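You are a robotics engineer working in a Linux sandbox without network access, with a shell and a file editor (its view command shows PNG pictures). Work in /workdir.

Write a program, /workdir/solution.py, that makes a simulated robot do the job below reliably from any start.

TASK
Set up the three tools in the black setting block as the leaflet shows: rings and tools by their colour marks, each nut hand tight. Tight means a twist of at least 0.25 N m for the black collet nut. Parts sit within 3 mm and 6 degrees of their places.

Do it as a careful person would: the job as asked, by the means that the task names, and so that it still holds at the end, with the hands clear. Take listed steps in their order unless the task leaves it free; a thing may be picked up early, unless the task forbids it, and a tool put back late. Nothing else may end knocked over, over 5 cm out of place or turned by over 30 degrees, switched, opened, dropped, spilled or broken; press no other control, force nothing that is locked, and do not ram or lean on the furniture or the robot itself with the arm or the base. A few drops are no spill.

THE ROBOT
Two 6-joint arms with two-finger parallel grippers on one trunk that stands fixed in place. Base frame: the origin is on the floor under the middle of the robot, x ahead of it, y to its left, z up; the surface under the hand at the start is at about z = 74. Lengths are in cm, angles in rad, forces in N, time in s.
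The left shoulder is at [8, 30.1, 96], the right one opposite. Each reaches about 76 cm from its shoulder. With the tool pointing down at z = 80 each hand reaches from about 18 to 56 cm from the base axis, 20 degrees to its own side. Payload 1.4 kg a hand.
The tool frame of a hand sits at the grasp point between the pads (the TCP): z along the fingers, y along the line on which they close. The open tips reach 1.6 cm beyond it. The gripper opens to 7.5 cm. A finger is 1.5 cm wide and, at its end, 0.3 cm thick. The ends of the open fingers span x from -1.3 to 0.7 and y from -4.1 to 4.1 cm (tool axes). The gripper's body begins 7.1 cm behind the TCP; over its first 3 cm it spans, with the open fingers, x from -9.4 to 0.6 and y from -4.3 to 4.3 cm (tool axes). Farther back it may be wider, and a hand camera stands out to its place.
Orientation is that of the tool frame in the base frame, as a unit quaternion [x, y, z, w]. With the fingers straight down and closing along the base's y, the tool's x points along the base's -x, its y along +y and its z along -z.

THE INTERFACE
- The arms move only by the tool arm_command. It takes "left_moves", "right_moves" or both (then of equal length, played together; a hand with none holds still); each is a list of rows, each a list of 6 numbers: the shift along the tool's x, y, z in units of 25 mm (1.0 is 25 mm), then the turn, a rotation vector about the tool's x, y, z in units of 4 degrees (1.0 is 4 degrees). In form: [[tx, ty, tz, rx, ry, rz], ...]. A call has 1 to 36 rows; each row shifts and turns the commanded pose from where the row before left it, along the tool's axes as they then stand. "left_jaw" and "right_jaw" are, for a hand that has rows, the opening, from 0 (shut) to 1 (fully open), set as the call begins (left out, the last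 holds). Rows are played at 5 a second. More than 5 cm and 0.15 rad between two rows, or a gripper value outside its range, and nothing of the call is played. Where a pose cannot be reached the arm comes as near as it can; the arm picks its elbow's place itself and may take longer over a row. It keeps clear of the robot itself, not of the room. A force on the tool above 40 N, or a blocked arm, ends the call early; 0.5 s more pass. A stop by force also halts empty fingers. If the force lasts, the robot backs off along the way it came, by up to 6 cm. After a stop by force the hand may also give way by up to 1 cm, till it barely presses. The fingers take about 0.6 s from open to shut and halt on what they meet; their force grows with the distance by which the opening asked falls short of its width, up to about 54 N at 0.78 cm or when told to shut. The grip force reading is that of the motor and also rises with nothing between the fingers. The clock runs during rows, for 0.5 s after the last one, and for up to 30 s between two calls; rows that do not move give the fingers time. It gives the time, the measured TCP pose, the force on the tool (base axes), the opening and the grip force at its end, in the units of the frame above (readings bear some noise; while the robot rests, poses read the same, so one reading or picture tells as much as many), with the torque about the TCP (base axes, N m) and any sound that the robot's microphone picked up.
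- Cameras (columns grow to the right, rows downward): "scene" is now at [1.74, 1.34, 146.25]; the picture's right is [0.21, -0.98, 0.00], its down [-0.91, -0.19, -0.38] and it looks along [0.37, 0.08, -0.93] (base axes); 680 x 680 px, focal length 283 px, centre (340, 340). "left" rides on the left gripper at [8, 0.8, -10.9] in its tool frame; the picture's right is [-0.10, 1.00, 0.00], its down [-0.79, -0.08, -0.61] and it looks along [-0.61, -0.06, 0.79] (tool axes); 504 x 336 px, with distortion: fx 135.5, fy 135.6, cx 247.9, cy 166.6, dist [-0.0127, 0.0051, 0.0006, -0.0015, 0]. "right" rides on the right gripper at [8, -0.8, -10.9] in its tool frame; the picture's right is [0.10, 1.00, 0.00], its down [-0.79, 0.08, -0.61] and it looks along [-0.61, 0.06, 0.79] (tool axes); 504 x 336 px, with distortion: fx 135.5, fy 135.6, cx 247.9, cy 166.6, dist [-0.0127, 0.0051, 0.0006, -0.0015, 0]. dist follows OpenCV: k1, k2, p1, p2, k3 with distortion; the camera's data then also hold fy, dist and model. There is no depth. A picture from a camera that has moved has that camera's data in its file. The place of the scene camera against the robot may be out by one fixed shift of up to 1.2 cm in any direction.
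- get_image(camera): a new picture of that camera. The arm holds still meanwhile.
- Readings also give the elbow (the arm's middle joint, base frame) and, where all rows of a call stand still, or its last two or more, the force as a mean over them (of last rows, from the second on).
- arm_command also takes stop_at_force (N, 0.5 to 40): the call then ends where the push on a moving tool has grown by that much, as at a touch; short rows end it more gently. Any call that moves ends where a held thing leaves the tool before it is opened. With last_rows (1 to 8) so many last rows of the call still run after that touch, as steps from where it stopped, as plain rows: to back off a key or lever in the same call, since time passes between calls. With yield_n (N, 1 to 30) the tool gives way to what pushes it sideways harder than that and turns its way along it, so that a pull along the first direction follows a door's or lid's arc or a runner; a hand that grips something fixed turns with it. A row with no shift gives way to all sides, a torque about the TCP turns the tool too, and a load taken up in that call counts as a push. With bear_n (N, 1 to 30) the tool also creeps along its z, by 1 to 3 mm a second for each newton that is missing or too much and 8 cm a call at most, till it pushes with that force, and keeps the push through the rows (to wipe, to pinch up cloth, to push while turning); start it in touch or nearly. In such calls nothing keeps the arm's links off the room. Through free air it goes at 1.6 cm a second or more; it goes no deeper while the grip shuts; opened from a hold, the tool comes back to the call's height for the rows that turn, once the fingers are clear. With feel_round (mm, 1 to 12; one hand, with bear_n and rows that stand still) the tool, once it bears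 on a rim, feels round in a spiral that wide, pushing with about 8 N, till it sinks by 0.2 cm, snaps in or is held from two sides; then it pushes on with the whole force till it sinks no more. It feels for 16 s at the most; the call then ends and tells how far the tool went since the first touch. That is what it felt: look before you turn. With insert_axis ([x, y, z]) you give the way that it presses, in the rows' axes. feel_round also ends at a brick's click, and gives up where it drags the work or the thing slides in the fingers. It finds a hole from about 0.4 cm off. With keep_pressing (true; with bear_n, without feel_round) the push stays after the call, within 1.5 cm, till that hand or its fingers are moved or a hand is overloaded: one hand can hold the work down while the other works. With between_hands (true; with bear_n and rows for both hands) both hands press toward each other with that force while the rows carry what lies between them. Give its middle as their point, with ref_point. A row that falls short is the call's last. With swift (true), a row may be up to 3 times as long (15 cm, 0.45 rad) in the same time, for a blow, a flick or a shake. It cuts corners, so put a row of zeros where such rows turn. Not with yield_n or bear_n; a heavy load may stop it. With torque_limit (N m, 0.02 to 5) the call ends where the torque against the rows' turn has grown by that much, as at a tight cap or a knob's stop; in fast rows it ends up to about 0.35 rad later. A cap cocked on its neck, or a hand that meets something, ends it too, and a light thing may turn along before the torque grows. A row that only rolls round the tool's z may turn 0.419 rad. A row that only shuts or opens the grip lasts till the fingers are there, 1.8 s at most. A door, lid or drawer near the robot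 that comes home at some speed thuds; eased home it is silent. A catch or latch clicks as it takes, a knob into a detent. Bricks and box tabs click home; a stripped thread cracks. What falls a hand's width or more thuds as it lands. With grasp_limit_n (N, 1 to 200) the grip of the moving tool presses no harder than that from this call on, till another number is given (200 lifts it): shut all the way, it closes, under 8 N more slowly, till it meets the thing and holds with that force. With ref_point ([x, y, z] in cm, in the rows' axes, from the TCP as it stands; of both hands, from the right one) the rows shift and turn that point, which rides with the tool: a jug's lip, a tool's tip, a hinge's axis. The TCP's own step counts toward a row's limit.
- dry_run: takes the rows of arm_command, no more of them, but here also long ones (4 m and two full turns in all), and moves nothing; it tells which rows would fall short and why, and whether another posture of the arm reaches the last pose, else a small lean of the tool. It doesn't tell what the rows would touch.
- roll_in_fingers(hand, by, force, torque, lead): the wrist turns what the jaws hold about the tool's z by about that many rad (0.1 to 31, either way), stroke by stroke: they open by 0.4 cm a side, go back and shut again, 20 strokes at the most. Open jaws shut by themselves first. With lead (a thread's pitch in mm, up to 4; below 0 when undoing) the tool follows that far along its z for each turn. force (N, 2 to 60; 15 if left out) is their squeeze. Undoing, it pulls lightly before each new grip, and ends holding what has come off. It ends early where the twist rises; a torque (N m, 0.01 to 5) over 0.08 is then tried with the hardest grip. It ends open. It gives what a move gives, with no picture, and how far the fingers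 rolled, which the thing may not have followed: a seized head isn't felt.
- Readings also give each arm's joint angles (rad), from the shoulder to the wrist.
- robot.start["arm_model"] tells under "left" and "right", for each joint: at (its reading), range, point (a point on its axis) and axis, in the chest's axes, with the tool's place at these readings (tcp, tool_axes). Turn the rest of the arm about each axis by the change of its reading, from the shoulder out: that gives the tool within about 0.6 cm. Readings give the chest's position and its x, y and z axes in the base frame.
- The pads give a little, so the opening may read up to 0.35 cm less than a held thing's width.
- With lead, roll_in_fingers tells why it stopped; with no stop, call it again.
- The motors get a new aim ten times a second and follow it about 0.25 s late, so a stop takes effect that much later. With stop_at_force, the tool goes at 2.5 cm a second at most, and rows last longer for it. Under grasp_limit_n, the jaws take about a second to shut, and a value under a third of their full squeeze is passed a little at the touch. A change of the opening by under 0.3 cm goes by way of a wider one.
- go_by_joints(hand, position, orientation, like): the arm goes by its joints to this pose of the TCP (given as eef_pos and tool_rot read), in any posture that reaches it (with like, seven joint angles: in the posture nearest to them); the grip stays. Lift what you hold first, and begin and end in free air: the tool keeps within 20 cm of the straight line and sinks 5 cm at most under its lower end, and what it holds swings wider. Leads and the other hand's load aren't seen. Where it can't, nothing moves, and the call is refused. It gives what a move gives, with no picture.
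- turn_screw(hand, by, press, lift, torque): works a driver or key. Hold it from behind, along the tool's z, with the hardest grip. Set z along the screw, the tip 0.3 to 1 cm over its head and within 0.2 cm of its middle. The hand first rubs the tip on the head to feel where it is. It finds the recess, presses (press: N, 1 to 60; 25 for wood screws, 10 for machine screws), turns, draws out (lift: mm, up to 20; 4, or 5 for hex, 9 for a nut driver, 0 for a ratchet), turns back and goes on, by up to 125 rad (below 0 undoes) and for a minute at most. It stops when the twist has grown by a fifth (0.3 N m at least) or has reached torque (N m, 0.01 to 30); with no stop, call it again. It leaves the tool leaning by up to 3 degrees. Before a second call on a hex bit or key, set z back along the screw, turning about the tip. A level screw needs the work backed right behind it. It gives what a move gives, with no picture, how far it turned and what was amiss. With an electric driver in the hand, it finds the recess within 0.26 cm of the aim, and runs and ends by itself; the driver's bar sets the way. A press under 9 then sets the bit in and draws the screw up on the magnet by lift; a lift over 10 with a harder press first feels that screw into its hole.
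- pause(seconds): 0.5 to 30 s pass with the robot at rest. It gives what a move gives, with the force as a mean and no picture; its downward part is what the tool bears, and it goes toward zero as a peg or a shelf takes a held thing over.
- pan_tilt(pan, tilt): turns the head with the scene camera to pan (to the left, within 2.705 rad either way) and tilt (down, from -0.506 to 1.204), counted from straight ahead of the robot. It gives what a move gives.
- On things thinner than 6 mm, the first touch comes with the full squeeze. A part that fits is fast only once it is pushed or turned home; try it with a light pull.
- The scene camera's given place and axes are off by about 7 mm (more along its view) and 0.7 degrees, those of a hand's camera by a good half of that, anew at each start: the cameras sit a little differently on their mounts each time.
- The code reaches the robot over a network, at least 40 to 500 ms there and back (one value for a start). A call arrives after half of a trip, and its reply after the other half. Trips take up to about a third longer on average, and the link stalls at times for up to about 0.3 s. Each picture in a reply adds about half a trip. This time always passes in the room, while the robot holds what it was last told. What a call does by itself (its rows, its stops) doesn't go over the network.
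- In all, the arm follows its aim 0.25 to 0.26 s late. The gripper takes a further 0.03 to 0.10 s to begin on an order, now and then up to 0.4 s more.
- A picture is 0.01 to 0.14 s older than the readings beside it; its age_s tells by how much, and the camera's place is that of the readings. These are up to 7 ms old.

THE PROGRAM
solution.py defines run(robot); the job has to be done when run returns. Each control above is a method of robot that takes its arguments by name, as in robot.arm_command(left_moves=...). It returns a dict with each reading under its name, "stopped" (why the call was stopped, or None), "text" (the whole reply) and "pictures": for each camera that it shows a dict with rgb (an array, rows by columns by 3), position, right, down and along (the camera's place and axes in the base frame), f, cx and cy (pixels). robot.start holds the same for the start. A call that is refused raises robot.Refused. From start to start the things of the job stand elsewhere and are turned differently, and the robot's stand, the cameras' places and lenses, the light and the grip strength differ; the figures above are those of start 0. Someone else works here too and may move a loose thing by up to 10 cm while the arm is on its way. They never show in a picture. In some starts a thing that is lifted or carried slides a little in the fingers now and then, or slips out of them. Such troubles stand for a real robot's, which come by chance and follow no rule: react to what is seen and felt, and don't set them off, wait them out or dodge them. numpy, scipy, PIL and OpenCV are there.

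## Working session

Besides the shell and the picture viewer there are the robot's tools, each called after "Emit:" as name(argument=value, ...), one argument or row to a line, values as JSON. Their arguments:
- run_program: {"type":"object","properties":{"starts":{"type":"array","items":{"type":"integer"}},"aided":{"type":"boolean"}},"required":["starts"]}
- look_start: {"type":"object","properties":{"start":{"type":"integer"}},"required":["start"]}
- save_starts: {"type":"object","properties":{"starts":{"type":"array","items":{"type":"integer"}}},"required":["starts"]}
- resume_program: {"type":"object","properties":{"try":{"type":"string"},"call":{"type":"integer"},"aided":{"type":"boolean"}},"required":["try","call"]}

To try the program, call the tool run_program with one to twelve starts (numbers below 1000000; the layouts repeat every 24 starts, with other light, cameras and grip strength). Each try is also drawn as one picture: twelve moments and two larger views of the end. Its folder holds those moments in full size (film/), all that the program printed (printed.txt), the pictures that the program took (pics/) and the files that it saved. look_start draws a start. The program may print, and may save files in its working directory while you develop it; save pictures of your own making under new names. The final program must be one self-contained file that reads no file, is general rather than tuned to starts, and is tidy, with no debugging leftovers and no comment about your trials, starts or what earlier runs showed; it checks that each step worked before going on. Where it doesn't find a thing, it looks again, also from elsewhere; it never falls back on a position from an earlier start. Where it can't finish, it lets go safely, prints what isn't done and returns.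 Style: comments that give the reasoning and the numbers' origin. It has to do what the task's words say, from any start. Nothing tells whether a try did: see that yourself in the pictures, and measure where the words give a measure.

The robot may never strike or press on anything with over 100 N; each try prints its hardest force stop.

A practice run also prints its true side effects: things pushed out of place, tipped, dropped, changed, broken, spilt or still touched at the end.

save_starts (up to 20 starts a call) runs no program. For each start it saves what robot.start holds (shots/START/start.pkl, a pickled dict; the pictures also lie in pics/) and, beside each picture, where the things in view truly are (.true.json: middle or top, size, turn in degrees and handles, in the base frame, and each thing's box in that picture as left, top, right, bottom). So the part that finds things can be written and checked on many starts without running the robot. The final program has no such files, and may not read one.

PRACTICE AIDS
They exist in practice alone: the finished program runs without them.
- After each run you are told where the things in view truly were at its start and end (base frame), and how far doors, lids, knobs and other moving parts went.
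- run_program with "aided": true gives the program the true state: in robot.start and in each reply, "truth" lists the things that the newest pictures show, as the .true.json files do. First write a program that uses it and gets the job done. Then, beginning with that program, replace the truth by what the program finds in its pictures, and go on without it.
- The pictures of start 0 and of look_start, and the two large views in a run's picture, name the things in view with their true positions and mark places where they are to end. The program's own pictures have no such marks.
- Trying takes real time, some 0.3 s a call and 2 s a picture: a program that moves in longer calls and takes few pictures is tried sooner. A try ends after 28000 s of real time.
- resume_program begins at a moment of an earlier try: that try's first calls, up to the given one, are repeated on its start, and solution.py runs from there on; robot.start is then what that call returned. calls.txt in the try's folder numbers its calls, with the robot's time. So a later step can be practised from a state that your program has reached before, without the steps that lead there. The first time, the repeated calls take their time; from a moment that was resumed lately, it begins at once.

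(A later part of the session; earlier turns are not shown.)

```bash
cd /workdir && cat src/g_rig.py src/h_job.py
```

```text
# ---------------------------------------------------------------------------------------------
# Moving and looking

def hand_pose(hand, x, y, z, heading, lean):
    """A tool pose, given for the left hand in cm and degrees and mirrored for the right."""
    return pose(attitude(np.radians(heading) * SIDE[hand], np.radians(lean)), (x, y * SIDE[hand], z))


FACING_WALL, PARKED = (46, 48, 114, 25, 72), (38, 62, 112, 45, 60)
# Six views of its half of the bench for each hand, high enough to clear the tallest tool. The right hand takes
# each row of three in reverse, so that the hands stay 58 cm apart.
VIEWS = (((34, 52, 100, 30, 8), (32, 30, 100, 0, 8), (34, 10, 100, -30, 8)),
         ((52, 8, 100, -15, 27), (56, 30, 100, 0, 27), (52, 50, 100, 10, 27)))
PRELOAD = np.array([0.007, 0.012, 0.012, 0.012, 0.01, 0.01])           # rad; about the joints' play


class Rig:
    def __init__(self, robot):
        self.robot, self.reply = robot, robot.start
        self.arms = [Arm(hand, robot.start) for hand in HANDS]
        self.bench = None

    def take(self, reply):
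        self.reply = reply
        for arm in self.arms:
            arm.read(reply)

    def play(self, routes, jaw=None, free=True, **options):
        """Play routes of joint readings, keyed by arm. In free air the joints' friction is learnt anew.
        A stop is trouble, unless a torque limit asks for it and the nut holds or slips in the fingers."""
        routes = {arm: list(route) for arm, route in routes.items()}
        while any(routes.values()):
            paths = {arm: arm.commands(route) for arm, route in routes.items()}
            for arm, path in paths.items():
                poses = np.array(path + path[-1:] * (max(map(len, paths.values())) - len(path)))
                steps, arm.aim = inv(poses[:-1]) @ poses[1:], poses[-1]
                options[arm.hand + "_moves"] = np.c_[steps[:, :3, 3] / 2.5, np.degrees(rotvec(steps[:, :3, :3])) / 4].tolist()
                if jaw is not None:
                    options[arm.hand + "_jaw"] = float(np.clip(jaw / OPEN, 0, 1))
            try:
                self.take(self.robot.arm_command(**options))
                stopped = next((key for key in self.reply if "out of reach" in key), self.reply["stopped"])
            except self.robot.Refused as refusal:
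                stopped = "refused: %s" % refusal
            if stopped and "torque_limit" in options and ("torque" in stopped or "left the tool" in stopped):
                for arm in self.arms:                                   # both are now told to stay as they stand
                    arm.aim, arm.wanted, arm.exerted = reading(self.reply, arm.hand), arm.q, np.zeros(3)
                return
            if stopped:
                self.regain()
                raise Trouble(stopped)
        if free:
            for arm in routes:
                arm.feel_friction()

    def regain(self):
        """Rows count from the pose last commanded, and after a stop that is known only roughly. Sending each
        arm to where it stands, or failing that a little out and up, makes it known again."""
        for arm in self.arms:
            arm.force = arm.exerted = arm.force * (arm.opening > 0.3)
            arm.aim, arm.wanted = reading(self.reply, arm.hand), arm.q
            for T in shifted(arm.target(0.0), np.outer((0, 3), EX + EZ)):
                try:
                    self.take(self.robot.go_by_joints(
                        hand=arm.hand, position=T[:3, 3].tolist(), like=np.insert(arm.q, 2, 0).tolist(),
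                        orientation=Rotation.from_matrix(T[:3, :3]).as_quat().tolist()))
                except self.robot.Refused:
                    continue
                arm.aim, arm.wanted = T, arm.q
                break

    def wait(self, arm, rows, **options):
        self.play({arm: [arm.wanted] * rows}, free=False, **options)

    def go(self, arm, *goals, step=1.5, **options):
        """Straight on through the goals (true poses), slowing down at the last."""
        poses = [arm.true(arm.wanted)]
        for T in goals:
            poses += between(poses[-1], T, step, 0.085)
        d = difference(poses[-2], poses[-1])
        self.play({arm: arm.route(poses[1:-1] + [nudged(poses[-1], d * share) for share in (0.35, 0.08, 0.0)])}, **options)

    def creep(self, arm, T, tolerance=np.inf):
        """Come to T with each joint arriving from the side from which it will go on downward. That way
        the friction acts alike each time, and the tool comes to rest within about 0.6 mm."""
        way = np.where(arm.joints(raised(T, -2)) < arm.joints(T), -1.0, 1.0)
        for _ in range(4):
            q = arm.route([T])[0]
            self.play({arm: [q - share * way * PRELOAD for share in (1, 1, 0.9, 0.55, 0.25, 0.07, 0)]})
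            if np.linalg.norm(difference(T, arm.true())[3:] * (1, 1, 0.5)) < tolerance:
                break

    def swing(self, *poses):
        """Both arms at once, high over the bench."""
        goals = {arm: drawn_in(arm, hand_pose(arm.hand, *T)) for arm, T in zip(self.arms, poses)}
        self.play({arm: paced(arm, [arm.wanted, q]) for arm, q in goals.items() if q is not None}, OPEN)

    def travel(self, arm, T, jaw=None):
        """To a pose by a clear way, with the other arm parked."""
        other = self.arms[arm is self.arms[0]]
        if np.linalg.norm(T[:3, 3] - hand_pose(arm.hand, *PARKED)[:3, 3]) > 1:
            self.park(other)
        balls = hand_balls(arm.hand, max(arm.opening, jaw or 0))
        if arm.part:
            skin = apply(arm.hold, arm.part.shape.skin[::len(arm.part.shape.skin) // 100 + 1])
            balls = np.vstack([balls, np.c_[skin, np.full(len(skin), 0.1)]])
        self.play({arm: find_way(arm, arm.route([T])[0], self.bench.space([arm.part]), balls)}, jaw)

    def park(self, arm):
        T = hand_pose(arm.hand, *PARKED)
        if np.linalg.norm(arm.true()[:3, 3] - T[:3, 3]) > 5:
            self.travel(arm, T)

    def picture(self, camera):
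        return Shot(self.robot.get_image(camera=camera)["pictures"][camera])

    def locate(self, shot, prior):
        """Fit a picture to the bench, leaving out what the parts hide. See `fit_camera`."""
        clear = shot.clear
        shot.hide(apply(part.T, part.shape.skin[::5]) for part in self.bench.parts)
        fit = fit_camera(shot, self.bench.outline(shot.C[:3, 3]), shot.C, prior)
        shot.clear = clear
        return fit

    def look(self, arm):
        """A picture by this hand's camera. The arm learns from it where it truly is."""
        shot = self.picture(arm.hand)
        shot.C, prior = arm.camera()
        shot.hide(apply(arm.true(), P) for P in hand_pieces(arm.opening))
        shot.balance()
        if arm.part:
            arm.part.T = arm.true() @ arm.hold
        x, covariance, share = self.locate(shot, prior)
        if share > 0.35:
            # The arm's own belief went into the fit; take it out again, or it would count twice.
            wide = np.linalg.inv(np.linalg.inv(covariance) - 0.96 * np.linalg.inv(prior))
            arm.learn(nudged(shot.C, wide @ np.linalg.solve(covariance, x)), wide)
            shot.C = arm.camera()[0]
        return shot

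    def begin(self):
        """Find the block, and measure how each hand's camera sits by the dark fingers against the plain wall."""
        self.swing(FACING_WALL, FACING_WALL)
        for arm in self.arms:
            shot = self.picture(arm.hand)
            shot.image /= np.median(shot.image)
            prior = np.diag([0.005] * 3 + [0.45] * 3) ** 2
            arm.mount = nudged(arm.mount, fit_camera(shot, hand_outline(arm.hand, arm.opening), arm.mount, prior)[0])
        self.robot.pan_tilt(pan=0.0, tilt=1.0)

    def survey(self, variant=0):
        """Look the whole bench over, from raised hands. Each variant moves the hands' views by a few cm."""
        scene = self.picture("scene")
        scene.balance()
        self.bench = self.bench or Bench(find_block(scene))
        scene.C = nudged(scene.C, self.locate(scene, np.diag([0.015] * 3 + [1.5] * 3) ** 2)[0])
        shots, shift = [scene], ((0, 0, 0, 0, 0), (5, -6, -2, -10, 8), (-2, 5, -2, 10, 0))[variant % 3]
        for row in VIEWS:
            for left, right in zip(row, row[::-1]):
                self.swing(np.add(left, shift), np.add(right, shift))
                shots += [self.look(arm) for arm in self.arms]
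        self.bench.take_in(shots)


# ---------------------------------------------------------------------------------------------
# The job

THREAD = np.radians(1460)                     # a nut runs down 0.6 cm in this turn, after dropping 0.2 cm onto its thread
# The torque reading holds up to 0.15 N m of the joints' friction, so this leaves 0.4 for the 0.25 asked.
TIGHT = 0.55
ATTEMPTS = 14                                 # each slip or surprise costs one
# Parts find their way in from 0.3 cm off. One that catches is tried again by that much ahead or aside, and
# further along the view, which is the least sure way.
PECKS = ((0, 0), (0.3, 0), (-0.3, 0), (0, 0.3), (0, -0.3), (0.6, 0), (-0.6, 0))


class Job(Rig):
    def fetch(self, move):
        """Take the part. Returns False where it stands a little otherwise than planned for."""
        arm, part, shape = move.arm, move.part, move.part.shape
        self.travel(arm, raised(part.T @ move.grasp, shape.hover), shape.opening)
        self.creep(arm, raised(part.T @ move.grasp, shape.hover))
        shot = self.look(arm)
        if not part.place:
            T, score = settled(shape, part.T, [shot], 0.35)
            if score < shape.sure:
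                raise Trouble("the %s isn't where it was seen" % shape.name)
            d, part.T = difference(T, part.T), T
            if np.linalg.norm(d[3:]) > 1.0 or np.linalg.norm(d[:3]) > 0.25:
                return False
        G = part.T @ move.grasp
        self.go(arm, raised(G, shape.hover - 0.7), G)
        if np.linalg.norm(difference(G, arm.true())[3:]) > 0.25:
            self.creep(arm, G, 0.2)
        self.wait(arm, 8, jaw=0, grasp_limit_n=shape.squeeze)
        if abs(arm.opening - shape.width) > 0.45:
            self.bench.parts.remove(part)
            raise Trouble("the fingers missed the %s" % shape.name)
        arm.part, arm.hold, arm.taken = part, centred(inv(arm.true()) @ part.T), (part.T, part.place, arm.true())
        arm.force, part.place, part.home = shape.weight * EZ, None, False
        self.go(arm, raised(G, rise_over(shape, part.T)), step=1.0)
        return True

    def check_hold(self, arm):
        if abs(arm.opening - arm.part.shape.width) > 0.6:
            raise Trouble("the %s has slipped from the fingers" % arm.part.shape.name)

    def bring(self, arm, goal, place):
        """Carry the part to over its goal, and see there how it lies in the fingers. Returns the goal, turned
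        about its axis to where the arm has the least strain."""
        shape, rise = arm.part.shape, rise_over(arm.part.shape, goal)
        goals = spun(goal, HEADINGS[list(spins(shape))])
        space = self.bench.space([arm.part] + (self.bench.stack(place) if place else []))
        for _ in range(3):
            self.check_hold(arm)
            costs = strain(arm, goals @ inv(arm.hold), rise, space, shape.opening)
            if np.isinf(costs.min()):
                raise Trouble("the %s can't be put down as it is held" % shape.name)
            goal, before = goals[np.argmin(costs)], arm.hold
            self.travel(arm, raised(goal @ inv(arm.hold), rise))
            self.creep(arm, raised(goal @ inv(arm.hold), rise))
            self.check_hold(arm)
            shot = self.look(arm)
            arm.hold = in_hand(shape, arm.true(), arm.hold, shot)[0]
            if np.linalg.norm(difference(arm.hold, before)[:3]) < 0.1:
                break
        return goal

    def sink(self, arm, goal, aims, height, limit):
        """Lower the part to this height over each of the aims in turn, till it gets under the limit. The soft arm
        trails by up to 0.4 cm and presses only 8 N for each cm, so after the first it is urged by that much."""
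        for k, aim in enumerate(aims[:1] + aims):
            self.go(arm, raised(aim @ inv(arm.hold), height - 0.4 * (k > 0)), step=0.3 if k else 0.6, free=False)
            self.check_hold(arm)
            if (arm.true() @ arm.hold)[2, 3] - goal[2, 3] < limit:
                return True
        return False

    def lower(self, arm, goal, place):
        """Lower the part gate by gate, and tell whether it got home. If it catches at the first, it is lifted and
        tried a little aside. Past that it can't stray, and is worked in: a chuck by turning it between the lugs,
        the others by sliding them to and fro across the middle."""
        shape, across = arm.part.shape, arm.true()[:3, 1] * (1, 1, 0)
        # The fingertips would reach the chuck's nose before a collet is home; it drops the last 0.5 cm.
        end = 0.5 if place and shape is COLLET else -0.1
        gates = [gate - shape.seat for gate in shape.gates] if place else [2.5 if shape.slim and goal[2, 2] > 0.9 else 0.3]
        stages = [(gate - 0.7, gate - 0.25) for gate in gates if gate > end + 1] + [(end, end + (0.45 if place else 0.9))]
        for ahead, aside in PECKS:
            entry = shifted(goal, ahead * np.cross(across, EZ) + aside * across)
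            self.go(arm, raised(entry @ inv(arm.hold), gates[0] + 0.6))
            self.creep(arm, raised(entry @ inv(arm.hold), gates[0] + 0.4), 0.12)
            if self.sink(arm, goal, [entry], *stages[0]):
                if shape is CHUCK:
                    aims = list(spun(entry, np.array([0, 0.1, -0.1, 0.2, -0.2, 0.3, -0.3])))
                else:                         # friction holds it back by about 0.5 cm
                    aims = [entry] + list(shifted(entry, 0.9 * about(2, 1.57 + 2.7 * np.arange(8)) @ across))
                if all(self.sink(arm, goal, aims, *stage) for stage in stages[1:]):
                    return True
                break
        self.go(arm, raised(goal @ inv(arm.hold), rise_over(shape, goal)), step=1.0, free=False)
        return False

    def let_go(self, arm):
        """Hand the weight over, let the arm's springs relax so that it doesn't jump, open, and rise."""
        part, arm.force = arm.part, np.zeros(3)
        self.go(arm, arm.true(), free=False)
        self.wait(arm, 3, jaw=part.shape.opening)
        arm.part = None
        self.go(arm, raised(arm.true(), part.shape.hover))

    def inspect(self, part, shot):
        """See that a part is in its place, and how high. One that isn't there has to be found anew."""
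        seat = self.bench.seat(part.shape, part.place)
        height, score = standing(part.shape, seat, [shot])
        if score < 0.6 * part.shape.sure:     # the part underneath hides some of its outline
            self.bench.parts.remove(part)
            raise Trouble("the %s isn't in the %s place" % (part.shape.name, part.place))
        part.sit(part.place, seat, height)

    def put(self, arm, goal, place):
        part = arm.part
        if not any(self.lower(arm, self.bring(arm, goal, place), place) for _ in range(2)):
            raise Trouble("the %s doesn't go home" % part.shape.name)
        part.T, part.place = goal, place
        self.let_go(arm)
        if place:
            self.inspect(part, self.look(arm))

    def tighten(self, nut):
        """Run the nut down stroke by stroke, the hand circling it, then twist it tight."""
        stack = self.bench.stack(nut.place)
        # Round a tool, the gripper's body clears the tip from a lean of 40 degrees on.
        leans = LEANS[(LEANS > 0.7) | (stack[-1] is nut)]
        arm, lean, first, last = best_stroke(self.arms, nut.T[:3, 3], self.bench.space(stack), leans[leans < 1.0])

        def grip(heading):
            sunk = 0.2 + 0.6 * min(nut.turned / THREAD, 1.0)
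            return shifted(NUT.grasp(heading, lean), self.bench.seat(NUT, nut.place)[:3, 3] - sunk * EZ)

        def circle(start, end, pause, **options):
            headings = np.linspace(start, end, int(abs(end - start) / 0.125) + 2)[1:]
            self.play({arm: [arm.wanted] * pause + arm.route([grip(h) for h in headings] + [grip(end)])}, **options)

        def heading_now():
            return np.arctan2(-arm.true()[0, 1], arm.true()[1, 1])

        def torque():
            return self.reply[arm.hand + "_ft_torque"][2]

        back, start = pose(p=-5 * EZ), (first + last) / 2 + 0.25
        self.travel(arm, grip(start) @ back, NUT.opening)
        self.look(arm)
        self.go(arm, grip(start))
        snug, nut.tight = nut.turned > THREAD, False
        while not nut.tight and nut.turned < 2 * THREAD:
            # To run it down, 0.6 cm short of the nut's width gives some 40 N, which slips before harm is done.
            self.wait(arm, 4, jaw=0 if snug else NUT.width - 0.6, grasp_limit_n=200)
            if abs(arm.opening - NUT.width) > 0.45:
                raise Trouble("the fingers missed the nut")
            if snug:
                for heading in start - 0.05 * np.arange(1, 15):         # the torque grows by 0.13 N m a step
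                    self.play({arm: arm.route([grip(heading)] * 2)}, free=False)
                    nut.tight = torque() > TIGHT
                    if nut.tight:
                        break
            else:
                arm.force = (-1.0 if nut.turned else -3.0) * EZ         # a light push makes the thread catch
                circle(start, last, 0, free=False, torque_limit=0.25)
            snug, arm.force = not snug and (self.reply["stopped"] or torque() > 0.22), np.zeros(3)
            nut.turned += start - heading_now()
            if snug or nut.tight:
                self.go(arm, nudged(arm.true(), np.r_[0.07 * EZ, 0, 0, 0]), free=False)     # unwind before opening
            start = (first + last) / 2 + 0.25 if snug or nut.tight else first
            circle(heading_now(), start, 3, jaw=NUT.opening)
        self.go(arm, grip(start) @ back)
        self.regain()
        nut.tight = nut.tight and nut.turned > 0.85 * THREAD            # any sooner, it has only jammed
        if not nut.tight:
            raise Trouble("the %s nut doesn't get tight" % nut.place)
        nut.T = raised(self.bench.seat(NUT, nut.place), -0.8)
        if stack[-1] is not nut:
            self.inspect(stack[-1], self.look(arm))

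    def put_back(self, arm):
        """Return the part to where it was taken from. If need be, the hand just goes back to where it took it."""
        part, (T, place, G) = arm.part, arm.taken
        try:
            self.put(arm, T, place)
        except Trouble:
            if arm.part and arm.opening > 0.3:
                self.travel(arm, raised(G, rise_over(part.shape, T)))
                self.go(arm, G, step=0.6, free=False)
                self.let_go(arm)

    def withdraw(self):
        """Empty the hands, and park them."""
        for arm in self.arms:
            if arm.part and arm.opening > 0.3:
                self.put_back(arm)
            if arm.part or arm.opening < OPEN - 0.5:
                lost, arm.part, arm.force = arm.part, None, np.zeros(3)
                self.bench.parts = [part for part in self.bench.parts if part is not lost]
                self.wait(arm, 3, jaw=min(arm.opening + 2, OPEN))
            self.park(arm)

    def do(self, step):
        """One step of the leaflet, for all three places."""
        for _ in range(12):
            for nut in self.bench.parts:
                if nut.shape is NUT and nut.done and not nut.tight:
                    self.tighten(nut)
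            move = next_move(self.bench, self.arms, step)
            if move is None:
                return
            if self.fetch(move):
                self.put(move.arm, move.goal, move.place)
        raise Trouble("the %ss don't get to their places" % step)

    def work(self, attempt):
        """Look at how things stand, and do whatever of the leaflet is left."""
        if self.bench:
            self.withdraw()
        else:
            self.begin()
        self.survey(attempt)
        for step in STEPS:
            self.do(step)
        for nut in self.bench.parts:          # a collet chuck is tightened with the tool in: make sure of each
            if nut.shape is NUT:
                self.tighten(nut)

    def undone(self):
        """What is left to do, in words."""
        if not self.bench:
            return ["everything"]
        return (["the %s of the %s place" % (step, colour) for colour in COLOURS for step in STEPS
                 if not self.bench.has(step, colour)]
                + ["tightening the %s nut" % nut.place for nut in self.bench.parts
                   if nut.shape is NUT and nut.done and not nut.tight])


def run(robot):
    job = Job(robot)
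    for attempt in range(ATTEMPTS):
        try:
            job.work(attempt)
            if not job.undone():
                break
        except Trouble as trouble:
            print("Looking again:", trouble)
    for _ in range(3):
        try:
            job.withdraw()
            break
        except Trouble as trouble:
            print("Withdrawing again:", trouble)
    print("Not done: " + ", ".join(job.undone()) if job.undone() else "All three tools are set up.")
```

```bash
cd /workdir && cat src/dev_log.py src/dev_x.py; cat brief.sh seg.sh; cat mock.py; cat t44.py; cat src/exp10.py src/exp12.py
```

```text
import pickle as _pk, time as _tm
class Rec:
    """development only: records every call"""
    def __init__(s, robot):
        s._r = robot; s.start = robot.start; s.Refused = robot.Refused; s.n = 0; s.truth = None
        s._f = open('log.pkl', 'wb'); s._put('start', {}, robot.start)
    def _put(s, name, k, r):
        s.truth = r.get('truth') or s.truth
        r = dict(r); r.pop('text', None) if name in ('get_image',) else None
        r['pictures'] = {c: {a: b for a, b in p.items() if a != 'rgb'} for c, p in r.get('pictures', {}).items()}
        _pk.dump((s.n, name, k, r), s._f); s._f.flush()
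    def note(s, **k):
        _pk.dump((s.n, 'note', k, {}), s._f); s._f.flush()
    def __getattr__(s, name):
        def f(**k):
            s.n += 1
            r = getattr(s._r, name)(**k); s._put(name, k, r); return r
        return f

# ---- development only
import traceback as _tb, time as _time, resource as _res
np.set_printoptions(precision=2,suppress=True,linewidth=200)
_out=open('out.txt','w'); _print=print
def print(*a): _out.write(' '.join(map(str,a))+'\n'); _out.flush()
def _snap(o): return np.array([49.5+5*round((o[0]-49.5)/5),3.9+5*round((o[1]-3.9)/5),74.])
_NAMES={'collet chuck':'bare collet chuck','collet nut':'black collet nut',**{c+' ring':c+' marker ring' for c in COLOURS}}
_J=None
def _truth(shape,T):
    off=_snap(_J.bench.origin)-_J.bench.origin; c=apply(T,shape.height/2*EZ)+off
    L=[t for t in (_J.robot.truth or []) if t['name']==_NAMES.get(shape.name,shape.name)]
    if not L: return 'no truth'
    t=min(L,key=lambda t:np.linalg.norm(t['centre']-c))
    return 'true-est %s tilt %s/%.0f'%(t['centre']-c,t['tilt'],np.degrees(np.arccos(np.clip(T[2,2],-1,1))))+(' dyaw %.0f'%((t['yaw']-np.degrees(np.arctan2(T[1,0],T[0,0]))+90)%180-90) if shape is CHUCK else '')
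def _say(*a): print('%4d %6.1f'%(_J.robot.n,_J.reply['time']),*a)
def _wrap(owner,name,before=None,after=None):
    f=getattr(owner,name) if owner else globals()[name]
    def g(*a,**k):
        if before: before(*a,**k)
        r=f(*a,**k)
        if after: after(r,*a,**k)
        return r
    setattr(owner,name,g) if owner else globals().__setitem__(name,g)
_in=[]
def _ck(job):
    _pk.dump(dict(arms=job.arms,bench=job.bench,shapes=SHAPES),_Slim(open('ck_%d.pkl'%job.robot.n,'wb')))
def _state(job): return dict(arms=[dict(vars(a),part=job.bench.parts.index(a.part) if a.part else None) for a in job.arms],origin=job.bench.origin,fixed=job.bench.fixed.astype('f2'),clutter=job.bench.clutter.astype('f2'),parts=[dict(vars(p),shape=p.shape.name) for p in job.bench.parts])
def _ck(job):
    import gzip
    with gzip.open('ck_%d.pkl'%job.robot.n,'wb') as f: _pk.dump(_state(job),f)
def restore(robot,run,n):
    import gzip
    d=_pk.load(gzip.open('/workdir/runs/%s/ck_%d.pkl'%(run,n))); job=Job.__new__(Job); job.robot=robot; job.reply=robot.start
    job.bench=Bench(d['origin']); job.bench.fixed,job.bench.clutter=d['fixed'].astype('f4'),d['clutter'].astype('f4')
    for v in d['parts']:
        p=Part(None,None); vars(p).update(v); p.shape=next(s for s in SHAPES if s.name==v['shape']); job.bench.parts.append(p)
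    job.arms=[]
    for v in d['arms']:
        a=Arm.__new__(Arm); vars(a).update(v); a.part=None if v['part'] is None else job.bench.parts[v['part']]; job.arms.append(a)
    globals()['_J']=job; return job
def _init(r,job,robot): globals()['_J']=job
_wrap(Job,'__init__',after=_init)
def _f0(job,m):
    _ck(job); _in[:]=['fetch']; G=m.part.T@m.grasp
    _say('FETCH',m.part.shape.name,m.part.T[:3,3],m.arm.hand,'lean %.0f head %.0f cost %.1f ->'%(np.degrees(np.arccos(-G[2,2])),np.degrees(np.arctan2(-G[0,1],G[1,1])),m.cost),m.place or m.goal[:2,3])
def _f1(r,job,m):
    _in[:]=[]; _say('  lifted' if r else '  replan','op %.2f'%m.arm.opening,_truth(m.part.shape,m.arm.true()@m.arm.hold) if r else '')
_wrap(Job,'fetch',_f0,_f1)
_wrap(None,'settled',after=lambda r,shape,T,shots,doubt:_in==['fetch'] and _say('  seen score %.2f moved'%r[1],r[0][:3,3]-T[:3,3],_truth(shape,r[0])))
_wrap(None,'in_hand',after=lambda r,shape,T,hold,shot:_say('  inhand score %.2f d'%r[1],difference(T@r[0],T@hold)[3:],'swing %.1f'%np.degrees(difference(r[0],hold)[1]),_truth(shape,T@r[0])))
_wrap(Job,'lower',lambda job,arm,goal,place:(_ck(job),_in.__setitem__(slice(None),['lower',goal])),lambda r,*a:(_in.clear(),r or _say('  NOTE lower failed')))
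def _g1(r,job,arm,*goals,**k):
    if _in[:1]==['lower'] and not k.get('free',True):
        T=arm.true()@arm.hold; _say('    down cmd %.2f foot'%((goals[-1]@arm.hold)[2,3]-_in[1][2,3]),T[:3,3]-_in[1][:3,3],'F',np.array(job.reply[arm.hand+'_wrist_force']),_truth(arm.part.shape,T))
    if _in==['fetch'] and len(goals)==2: _say('    at grasp',difference(arm.true(),goals[-1])[3:])
_wrap(Job,'go',after=_g1)
_n=[0]
_wrap(Job,'creep',lambda job,*a:_n.__setitem__(0,job.robot.n),lambda r,job,arm,T,tol=9:tol<9 and _say('    crept %d'%(job.robot.n-_n[0]),difference(arm.true(),T)[3:]))
def _p1(r,job,arm):
    p=_in.pop(); _say('  PUT',_truth(p.shape,p.T))
_wrap(Job,'let_go',lambda job,arm:_in.__setitem__(slice(None),[arm.part]),_p1)
_wrap(None,'standing',after=lambda r,shape,seat,shots:(len(shots)==1 or r[1]>.15) and _say('  standing' if len(shots)==1 else '  NOTE standing',shape.name,'dz %.2f score %.2f'%r))
def _pl(r,job,routes,jaw=None,free=True,**k):
    job.robot.note(arms={a.hand:dict(way=a.way,q=a.q,T=a.true(),hold=a.hold,held=a.part and a.part.shape.name,theta=a.theta,bias=a.bias,play=a.play,wanted=a.wanted,aim=a.aim) for a in routes},origin=job.bench and job.bench.origin,free=free)
    t=job.reply['text']; x=[l for l in t.split('\n') if l and not l.startswith(('stops so','time','left_','right_','chest','head','left joints','right joints'))]
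    if x: _say('  ##',' | '.join(x))
    if _in==['tighten'] and not free:
        a=list(routes)[0]; _say('    turn Mz %.2f op %.2f head %.0f F'%(job.reply[a.hand+'_ft_torque'][2],a.opening,np.degrees(np.arctan2(-a.true()[0,1],a.true()[1,1]))),np.array(job.reply[a.hand+'_wrist_force']),_truth(NUT,raised(a.true(),-1.9)))
_wrap(Job,'play',after=_pl)
_wrap(Job,'tighten',lambda job,nut:(_ck(job),_in.__setitem__(slice(None),['tighten']),_say('TIGHTEN',nut.place)),lambda r,job,nut:(_in.clear(),_say('  TIGHT after %.0f'%np.degrees(nut.turned),_truth(NUT,nut.T))))
_wrap(None,'best_stroke',after=lambda r,*a:_say('  stroke',r[0].hand,np.degrees(r[1:])))
_wrap(Job,'withdraw',lambda job:(_in.clear(),_ck(job) if job.bench and job.bench.fixed is not None else 0,_say('WITHDRAW',job.reply['text'].split('\n')[-1][:100],[(t['name'],t['centre'],t['tilt']) for t in (job.robot.truth or []) if t.get('tilt',0)>8])))
def _s1(r,job,*a):
    B=job.bench; _say('SURVEY origin',B.origin,'lacking',[s.name for s in SHAPES if B.lacking(s)],'lying',[(p.shape.name,p.T[:3,3]) for p in B.parts if p.T[2,2]<.9],'cpu %.0f mem %d'%(_time.process_time(),_res.getrusage(0).ru_maxrss/1000))
_wrap(Job,'survey',after=_s1)
def _l1(shot,job,arm): job.robot.note(parts=[(p.shape.name,p.T,p.place) for p in job.bench.parts],C=shot.C,T=arm.true(),hand=arm.hand,opening=arm.opening,origin=job.bench.origin,hold=arm.hold if arm.part else None,held=arm.part.shape.name if arm.part else None)
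_wrap(Job,'look',after=_l1)
_wrap(Job,'locate',after=lambda r,job,shot,prior:(r[2]<.5 or np.linalg.norm(r[0][3:])>.5 and len(job.bench.parts)) and _say('    locate share %.2f'%r[2],r[0][3:],np.degrees(r[0][:3])))
_run=run
def run(robot):
    try: _run(Rec(robot))
    except Exception: print(_tb.format_exc()); _print('CRASH'); return
    _say('END cpu %.0f mem %d'%(_time.process_time(),_res.getrusage(0).ru_maxrss/1000)); _print('ended')
#!/bin/bash
# brief.sh run... : the notable lines of a run's log
for r in "$@"; do echo "== $r"; grep -a "Looking\|Not done\|Withdrawing\|##\|Error\|END\|replan\|NOTE\|lacking \['\|lying \[(" /workdir/runs/$r/out.txt | sed 's/; the commanded pose.*//' | cut -c1-${W:-170} | head -${H:-14}; done
#!/bin/bash
# seg.sh run from to : log lines of these calls
awk -v a=$2 -v b=$3 '($1+0>=a && $1+0<=b)' /workdir/runs/$1/out.txt | sed 's/  */ /g; s/\[ /[/g; s/ \]/]/g' | cut -c1-${W:-170} | head -${H:-60}
"""offline logic test: ideal arms, stubbed perception.  mock.py [-v] [-x extra.py] layouts..."""
import sys,os,time,io,contextlib,traceback
os.environ['OMP_NUM_THREADS']=os.environ['OPENBLAS_NUM_THREADS']='1'
exec(open('/workdir/lib.py').read())
def bench_of(k):
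    f=f'/workdir/tmp/bench{k}.pkl'
    if not os.path.exists(f):
        d=pickle.load(open(f'/workdir/shots/{k}/start.pkl','rb')); sc=Shot(d['pictures']['scene']); sc.balance(); o=find_block(sc); B=Bench(o); B.fixed=B.furniture([sc]); so=snap(o)
        fx=np.roll(B.fixed,np.round((so-o)[:2]/CELL).astype(int),(0,1)); pickle.dump((so,fx,0*fx),open(f,'wb'))
    o,f,c=pickle.load(open(f,'rb')); B=Bench(snap(o)); B.fixed,B.clutter=np.maximum(f,30.*(GRID[...,0]<14.5)*(abs(GRID[...,1])<22)),c
    B.parts=[Part(shape_of(t),pose_of(t)) for t in truth_of(k) if shape_of(t)]
    return B
class Mock:
    class Refused(Exception): pass
    def __init__(s,k,event=None):
        s.W=bench_of(k); s.start=pickle.load(open(f'/workdir/shots/{k}/start.pkl','rb')); s.event=event; s.n=0
        s.T={h:reading(s.start,h) for h in HANDS}; s.op={h:7.5 for h in HANDS}; s.held={h:None for h in HANDS}; s.t=0.; s.Mz={h:0 for h in HANDS}; s.worst={}; s.lifts=0
        for h in HANDS: s.start[h+'_joint angles']=np.insert(inverse(h,s.T[h]),2,0)
    def reply(s,stopped=None):
        r=dict(stopped=stopped,time=s.t,text='')
        for h in HANDS:
            r.update({h+'_eef_pos':s.T[h][:3,3],h+'_tool_rot':Rotation.from_matrix(s.T[h][:3,:3]).as_quat(),h+'_joint angles':np.insert(inverse(h,s.T[h]),2,0),h+'_opening':s.op[h],h+'_ft_torque':[0,0,s.Mz[h]],h+'_wrist_force':[0,0,0],h+'_grip_force':0})
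        return r
    def pan_tilt(s,**k): return s.reply()
    def go_by_joints(s,hand,position,orientation,like): s.T[hand]=pose(Rotation.from_quat(orientation).as_matrix(),position); return s.reply()
    def jaw(s,h,w):
        T=s.T[h]
        if s.held[h] and w>s.op[h]:
            p,hold=s.held[h]; s.held[h]=None; s.Mz[h]=0
            if not p.place:
                c=[c for c in COLOURS if np.linalg.norm(p.T[:2,3]-s.W.seat(p.shape,c)[:2,3])<.4]
                up=p.T[2,2]>.98
                if c and up: p.place=c[0]; assert abs(p.T[2,3]-74-p.shape.seat)<.7,('height',p.shape.name,p.T[2,3]); p.T=s.W.seat(p.shape,c[0]); p.home=True
                elif up or p.T[2,2]<-.98: assert apply(p.T,p.shape.skin)[:,2].min()<74.5,('dropped',p.shape.name); p.T=raised(p.T,74-apply(p.T,p.shape.skin)[:,2].min())
                else: assert apply(p.T,p.shape.skin)[:,2].min()<74.7,('dropped',p.shape.name)
        if not s.held[h] and w<s.op[h]:
            for p in sorted(s.W.parts,key=lambda p:-p.shape.width if p.shape is not CHUCK or not p.place else 0):
                P=apply(inv(T)@p.T,p.shape.skin); P=P[(P[:,2]>-2)&(P[:,2]<1.5)&(P[:,0]<.6)&(P[:,0]>-1.5)&(abs(P[:,1])<s.op[h]/2)]
                if len(P) and np.ptp(P[:,1])>w and not(p.place and p.shape.step=='ring' and T[2,3]>84):
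                    s.held[h]=(p,inv(T)@p.T); s.op[h]=np.ptp(P[:,1])-.1; s.lifts+=1
                    if p.shape is not NUT or not p.place: p.place=None; p.home=False
                    return
        if not s.held[h]: s.op[h]=w
    def arm_command(s,**k):
        s.n+=1; hs=[h for h in HANDS if h+'_moves' in k]; n=len(k[hs[0]+'_moves']); assert 0<n<=36; s.t+=n*.2+.7; stop=None
        for h in hs:
            if h+'_jaw' in k: s.jaw(h,7.5*k[h+'_jaw'])
        for h in hs:
            p=s.held[h] and s.held[h][0]; Ts=[]
            for row in np.array(k[h+'_moves']):
                d=pose(rot(np.radians(4*row[3:])),2.5*row[:3]); assert np.linalg.norm(row[:3])<=2 and np.linalg.norm(row[3:])*np.radians(4)<=.15
                T0=s.T[h]; s.T[h]=T0@d; q=inverse(h,s.T[h]); assert np.all(q>Q_LOW-1e-6) and np.all(q<Q_HIGH+1e-6),('reach',q); Ts.append(s.T[h])
                if p and p.shape is NUT and p.place:
                    p.turned-=difference(s.T[h],T0)[2]; s.Mz[h]=max(p.turned-THREAD-1,0)*2.6; p.T=shifted(s.W.seat(NUT,p.place),-(.2+.6*min(p.turned/THREAD,1))*EZ)
                    if s.Mz[h]>k.get('torque_limit',9): stop='torque'; break
                elif p:
                    p.T=s.T[h]@s.held[h][1]
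                    if s.event and s.event(s,h,p): s.held[h]=None; s.op[h]=0.; stop='the held thing left the tool'; break
            Ts=np.array(Ts); near=[x for x in s.W.parts if x is p or np.linalg.norm(x.T[:2,3]-Ts[:,:2,3],axis=1).min()<1.8 and x.place]
            if Ts[:,2,3].min()<104:
                sp=s.W.space(near); g=sp.gap(Ts,hand_balls(h,s.op[h])).min(); s.worst['hand']=min(s.worst.get('hand',(9,)),(round(float(g),1),s.n))
                J=chain(h,inverse(h,Ts))[0]; L=np.concatenate([J[2]+(J[3]-J[2])*u for u in (.3,.6,.8,1)]); g=sp.gap(pose(p=L),np.array([[0,0,0,4.5]])).min(); s.worst['arm']=min(s.worst.get('arm',(9,)),(round(float(g),1),s.n))
        return s.reply(stop)
    def note(s,**k): pass
class Fake: pass
def _look(job,arm):
    if arm.part: arm.part.T=arm.true()@arm.hold
    f=Fake(); f.arm=arm; return f
def _survey(job,variant=0):
    W=job.robot.W
    if not job.bench: job.bench=Bench(W.origin); job.bench.fixed,job.bench.clutter=W.fixed,W.clutter
    for row in VIEWS:
        for l,r in zip(row,row[::-1]): job.swing(l,r)
    job.bench.parts=[p for p in job.bench.parts if p.place]+[Part(p.shape,p.T.copy()) for p in W.parts if not p.place]
def settled(shape,T,shots,doubt):
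    p=min((p for p in M.W.parts if p.shape is shape),key=lambda p:np.linalg.norm(p.T[:3,3]-T[:3,3]))
    if np.linalg.norm(p.T[:3,3]-T[:3,3])>1: return T,0.
    return (p.T.copy() if shape is CHUCK else pose(T[:3,:3],p.T[:3,3])),1.
def in_hand(shape,T,hold,shot): return hold,2.
def standing(shape,seat,shots): return 0.,float(any(p.shape is shape and np.linalg.norm(p.T[:3,3]-seat[:3,3])<1 for p in M.W.parts))
Rig.look=_look; Rig.survey=_survey; Rig.begin=lambda job:job.swing(FACING_WALL,FACING_WALL)
Arm.feel_friction=lambda a:setattr(a,'wanted',a.q)
PLAY=PLAY*0; STIFFNESS=STIFFNESS*1e6
if os.path.exists('/workdir/mock_more.py'): exec(open('/workdir/mock_more.py').read())
def trial(k,event=None,verbose=False):
    global M
    M=Mock(k,event); t0=time.time(); out=io.StringIO()
    with contextlib.redirect_stdout(sys.stdout if verbose else out):
        try: run(M)
        except Exception: print(traceback.format_exc()[-700:])
    ok=all(p.done for p in M.W.parts) and all(p.turned>THREAD for p in M.W.parts if p.shape is NUT)
    print(k,'OK' if ok else 'FAIL','%d calls %d grips sim %.0f cpu %.0f'%(M.n,M.lifts,M.t,time.time()-t0),M.worst,out.getvalue().replace('All three tools are set up.\n','').strip().replace('\n',' | ')[-900:],flush=True)
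    return ok
if __name__=='__main__':
    for k in map(int,sys.argv[1:] or range(24)): trial(k)
import sys,time
exec(open('lib.py').read())
np.set_printoptions(precision=2,suppress=True,linewidth=200)
D=pickle.load(open('tmp/top.pkl','rb')); ims=[]
for idx in map(int,sys.argv[1:]):
    run,S,tr,origin,fixed,off=D[idx]
    for s in S: s.image=s.image.astype('f4'); s.materials=None; s.softened={}
    V=Volume(S); B=Bench(origin); B.fixed=fixed.astype('f4')
    B.parts=[Part(shape_of(t),shifted(pose_of(t),-off)) for t in tr if t['tilt']<10]
    taken=cv2.dilate(np.maximum(B.fixed,B.heights(B.parts)),np.ones((3,3)))>0
    for shape in SHAPES:
        C=[np.array(t['centre'])-off for t in tr if shape_of(t) is shape and 30<t['tilt']<150 and t['centre'][2]>70]
        if not C: continue
        t0=time.time(); P=[T for T in V.proposals(shape,rests(shape,False)) if not taken[cells(apply(T,shape.height/2*EZ))] and -24.5<apply(T,shape.height/2*EZ)[0]-origin[0]<33][:14]; res=[]
        for k,T in enumerate(P):
            U,sc=settled(shape,T,V.nearest(apply(T,shape.height/2*EZ)),.45); m=apply(U,shape.height/2*EZ)
            res.append((k,sc,min(np.linalg.norm((m-c)[:2]) for c in C),U))
        print(idx,shape.name,len(C),'near:',['#%d %.2f d%.2f'%r[:3] for r in res if r[2]<4],'false %.2f'%max([r[1] for r in res if r[2]>=4]+[0]),'%.0fs'%(time.time()-t0))
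        for c in C:
            r=max([r for r in res if np.linalg.norm(apply(r[3],shape.height/2*EZ)-c)<4],key=lambda r:r[1],default=None); sh=V.nearest(c)[0]
            ims.append(dots(sh,[shape.outline(r[3],sh)[0]] if r else [],c,shape.height*.7+1,240,'%d %.2f'%(idx,r[1] if r else 0)))
    for s in S: s.materials=None; s.image=None
ims+=[ims[0]*0]*(-len(ims)%5); cv2.imwrite('tmp/a%s.png'%sys.argv[1],np.vstack([np.hstack(ims[i:i+5]) for i in range(0,len(ims),5)]))

def _recs(run):
    f=open('/workdir/runs/%s/log.pkl'%run,'rb')
    while True:
        try: yield _pk.load(f)
        except EOFError: return
def resume_at(robot,run,ck,upto):
    job=restore(robot,run,ck); A={a.hand:a for a in job.arms}
    for n,name,k,r in _recs(run):
        if n<=ck or n>upto: continue
        if name=='arm_command':
            for h in HANDS:
                for row in np.array(k.get(h+'_moves',[])): A[h].aim=A[h].aim@pose(rot(np.radians(4*row[3:])),2.5*row[:3])
        if name=='note' and 'arms' in k:
            for h,d in k['arms'].items():
                for key in ('way','q','bias','play','wanted','theta'): setattr(A[h],key,d[key])
    for a in job.arms: a.read(robot.start)
    return job
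def run(robot):
    robot=Rec(robot); job=resume_at(robot,'020_start55',63,70); arm=job.arms[0]
    def tell(w):
        r=job.reply; c=inverse('left',arm.aim); ch=[t for t in robot.truth if 'chuck' in t['name'] and t['centre'][0]>66]
        print(w,r['time'],r['stopped'],'lag',np.degrees(c-arm.q),'tcp lag',arm.aim[:3,3]-reading(r,'left')[:3,3],'F',r['left_wrist_force'],[(t['centre'],t['tilt']) for t in ch])
    def raw(qs,forces):
        path=[]
        for q,f in zip(qs,forces):
            arm.force=arm.exerted=f*EZ; arm.exerted=arm.exerted.copy(); arm.aim0=arm.aim; p=arm.commands([q]); path+=p; arm.aim=p[-1]
        return path
    def send(a0,path,**k):
        P=np.array([a0]+path); s=inv(P[:-1])@P[1:]
        job.reply=robot.arm_command(left_moves=np.c_[s[:,:3,3]/2.5,np.degrees(rotvec(s[:,:3,:3]))/4].tolist(),**k); arm.read(job.reply)
    G=arm.true(); a0=arm.aim
    up=arm.route([raised(G,h) for h in (0,0,0,.5,1,1.5,2)]); f=[2,4,6,6.6,6.6,6.6,6.6]
    try:
        send(a0,raw(up+[up[-1]]*10+up[::-1]+[up[0]],f+[6.6]*10+f[::-1]+[0])); tell('up, still, down')
        if job.reply['stopped']: print(job.reply['text'][-300:])
        T=forward('left',up[0]+arm.bias)
        def gbj(T):
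            job.reply=robot.go_by_joints(hand='left',position=T[:3,3].tolist(),orientation=Rotation.from_matrix(T[:3,:3]).as_quat().tolist(),like=np.insert(inverse('left',T),2,0).tolist()); arm.read(job.reply); arm.aim=T
        gbj(T); tell('gbj same'); print(job.reply['text'][:200].replace('\n',' | '),'...',job.reply['text'][-200:].replace('\n',' | '))
        a0=arm.aim; p=raw([up[-1]],[6.6]); gbj(p[-1]); tell('gbj up')
        send(arm.aim,[arm.aim]*2); tell('still')
        gbj(T); tell('gbj down')
        for f in (4,5,5.5,6,6.6):
            a0=arm.aim; send(a0,raw([up[0]]*3,[f]*3)); tell('bear %.1f'%f)
            if job.reply['stopped']: break
    except Exception: print(_tb.format_exc()[-600:])

def run(robot):
    robot=Rec(robot); job=Job(robot); job.begin(); job.survey(0)
    rng=np.random.default_rng(int(job.bench.origin[1]*100+job.bench.origin[0]*1000)%9973)
    P=list(job.bench.parts); pick=[]
    for step,n in (('tool',3),('collet',2),('nut',2),('ring',1),('chuck',2)):
        L=[p for p in P if p.shape.step==step]; pick+=[L[i] for i in rng.permutation(len(L))[:n]]
    for part in pick:
        try:
            pl=Planner(job.bench,job.arms,part); m=pl.move(pl.from_here+(LEANS[:,None]-.6)**2,part.T,None)
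            if not job.fetch(m): continue
            arm=m.arm; T=arm.true(); d=(SHOULDER[arm.hand]-T[:3,3])*(1,1,0); d/=np.linalg.norm(d)
            G=shifted(T,d*rng.uniform(0,5)+EZ*rng.uniform(0,4)+np.cross(d,EZ)*rng.uniform(-4,4))
            arm.part=None; arm.force=np.zeros(3)
            job.play({arm:paced(arm,[arm.wanted,arm.route([G])[0]])},OPEN)
            job.bench.parts.remove(part)
            job.play({arm:paced(arm,[arm.wanted,lifted(arm,arm.wanted,100,5)])})
            _say('DROPPED',part.shape.name,[(t['centre'],t['tilt']) for t in robot.truth if t['name']==_NAMES.get(part.shape.name,part.shape.name)])
        except Trouble as t:
            print('trouble',t); job.withdraw()
    job.withdraw(); _say('FINAL')
    for v in (0,1): job.survey(v); job.withdraw()
    _print('ended')
```

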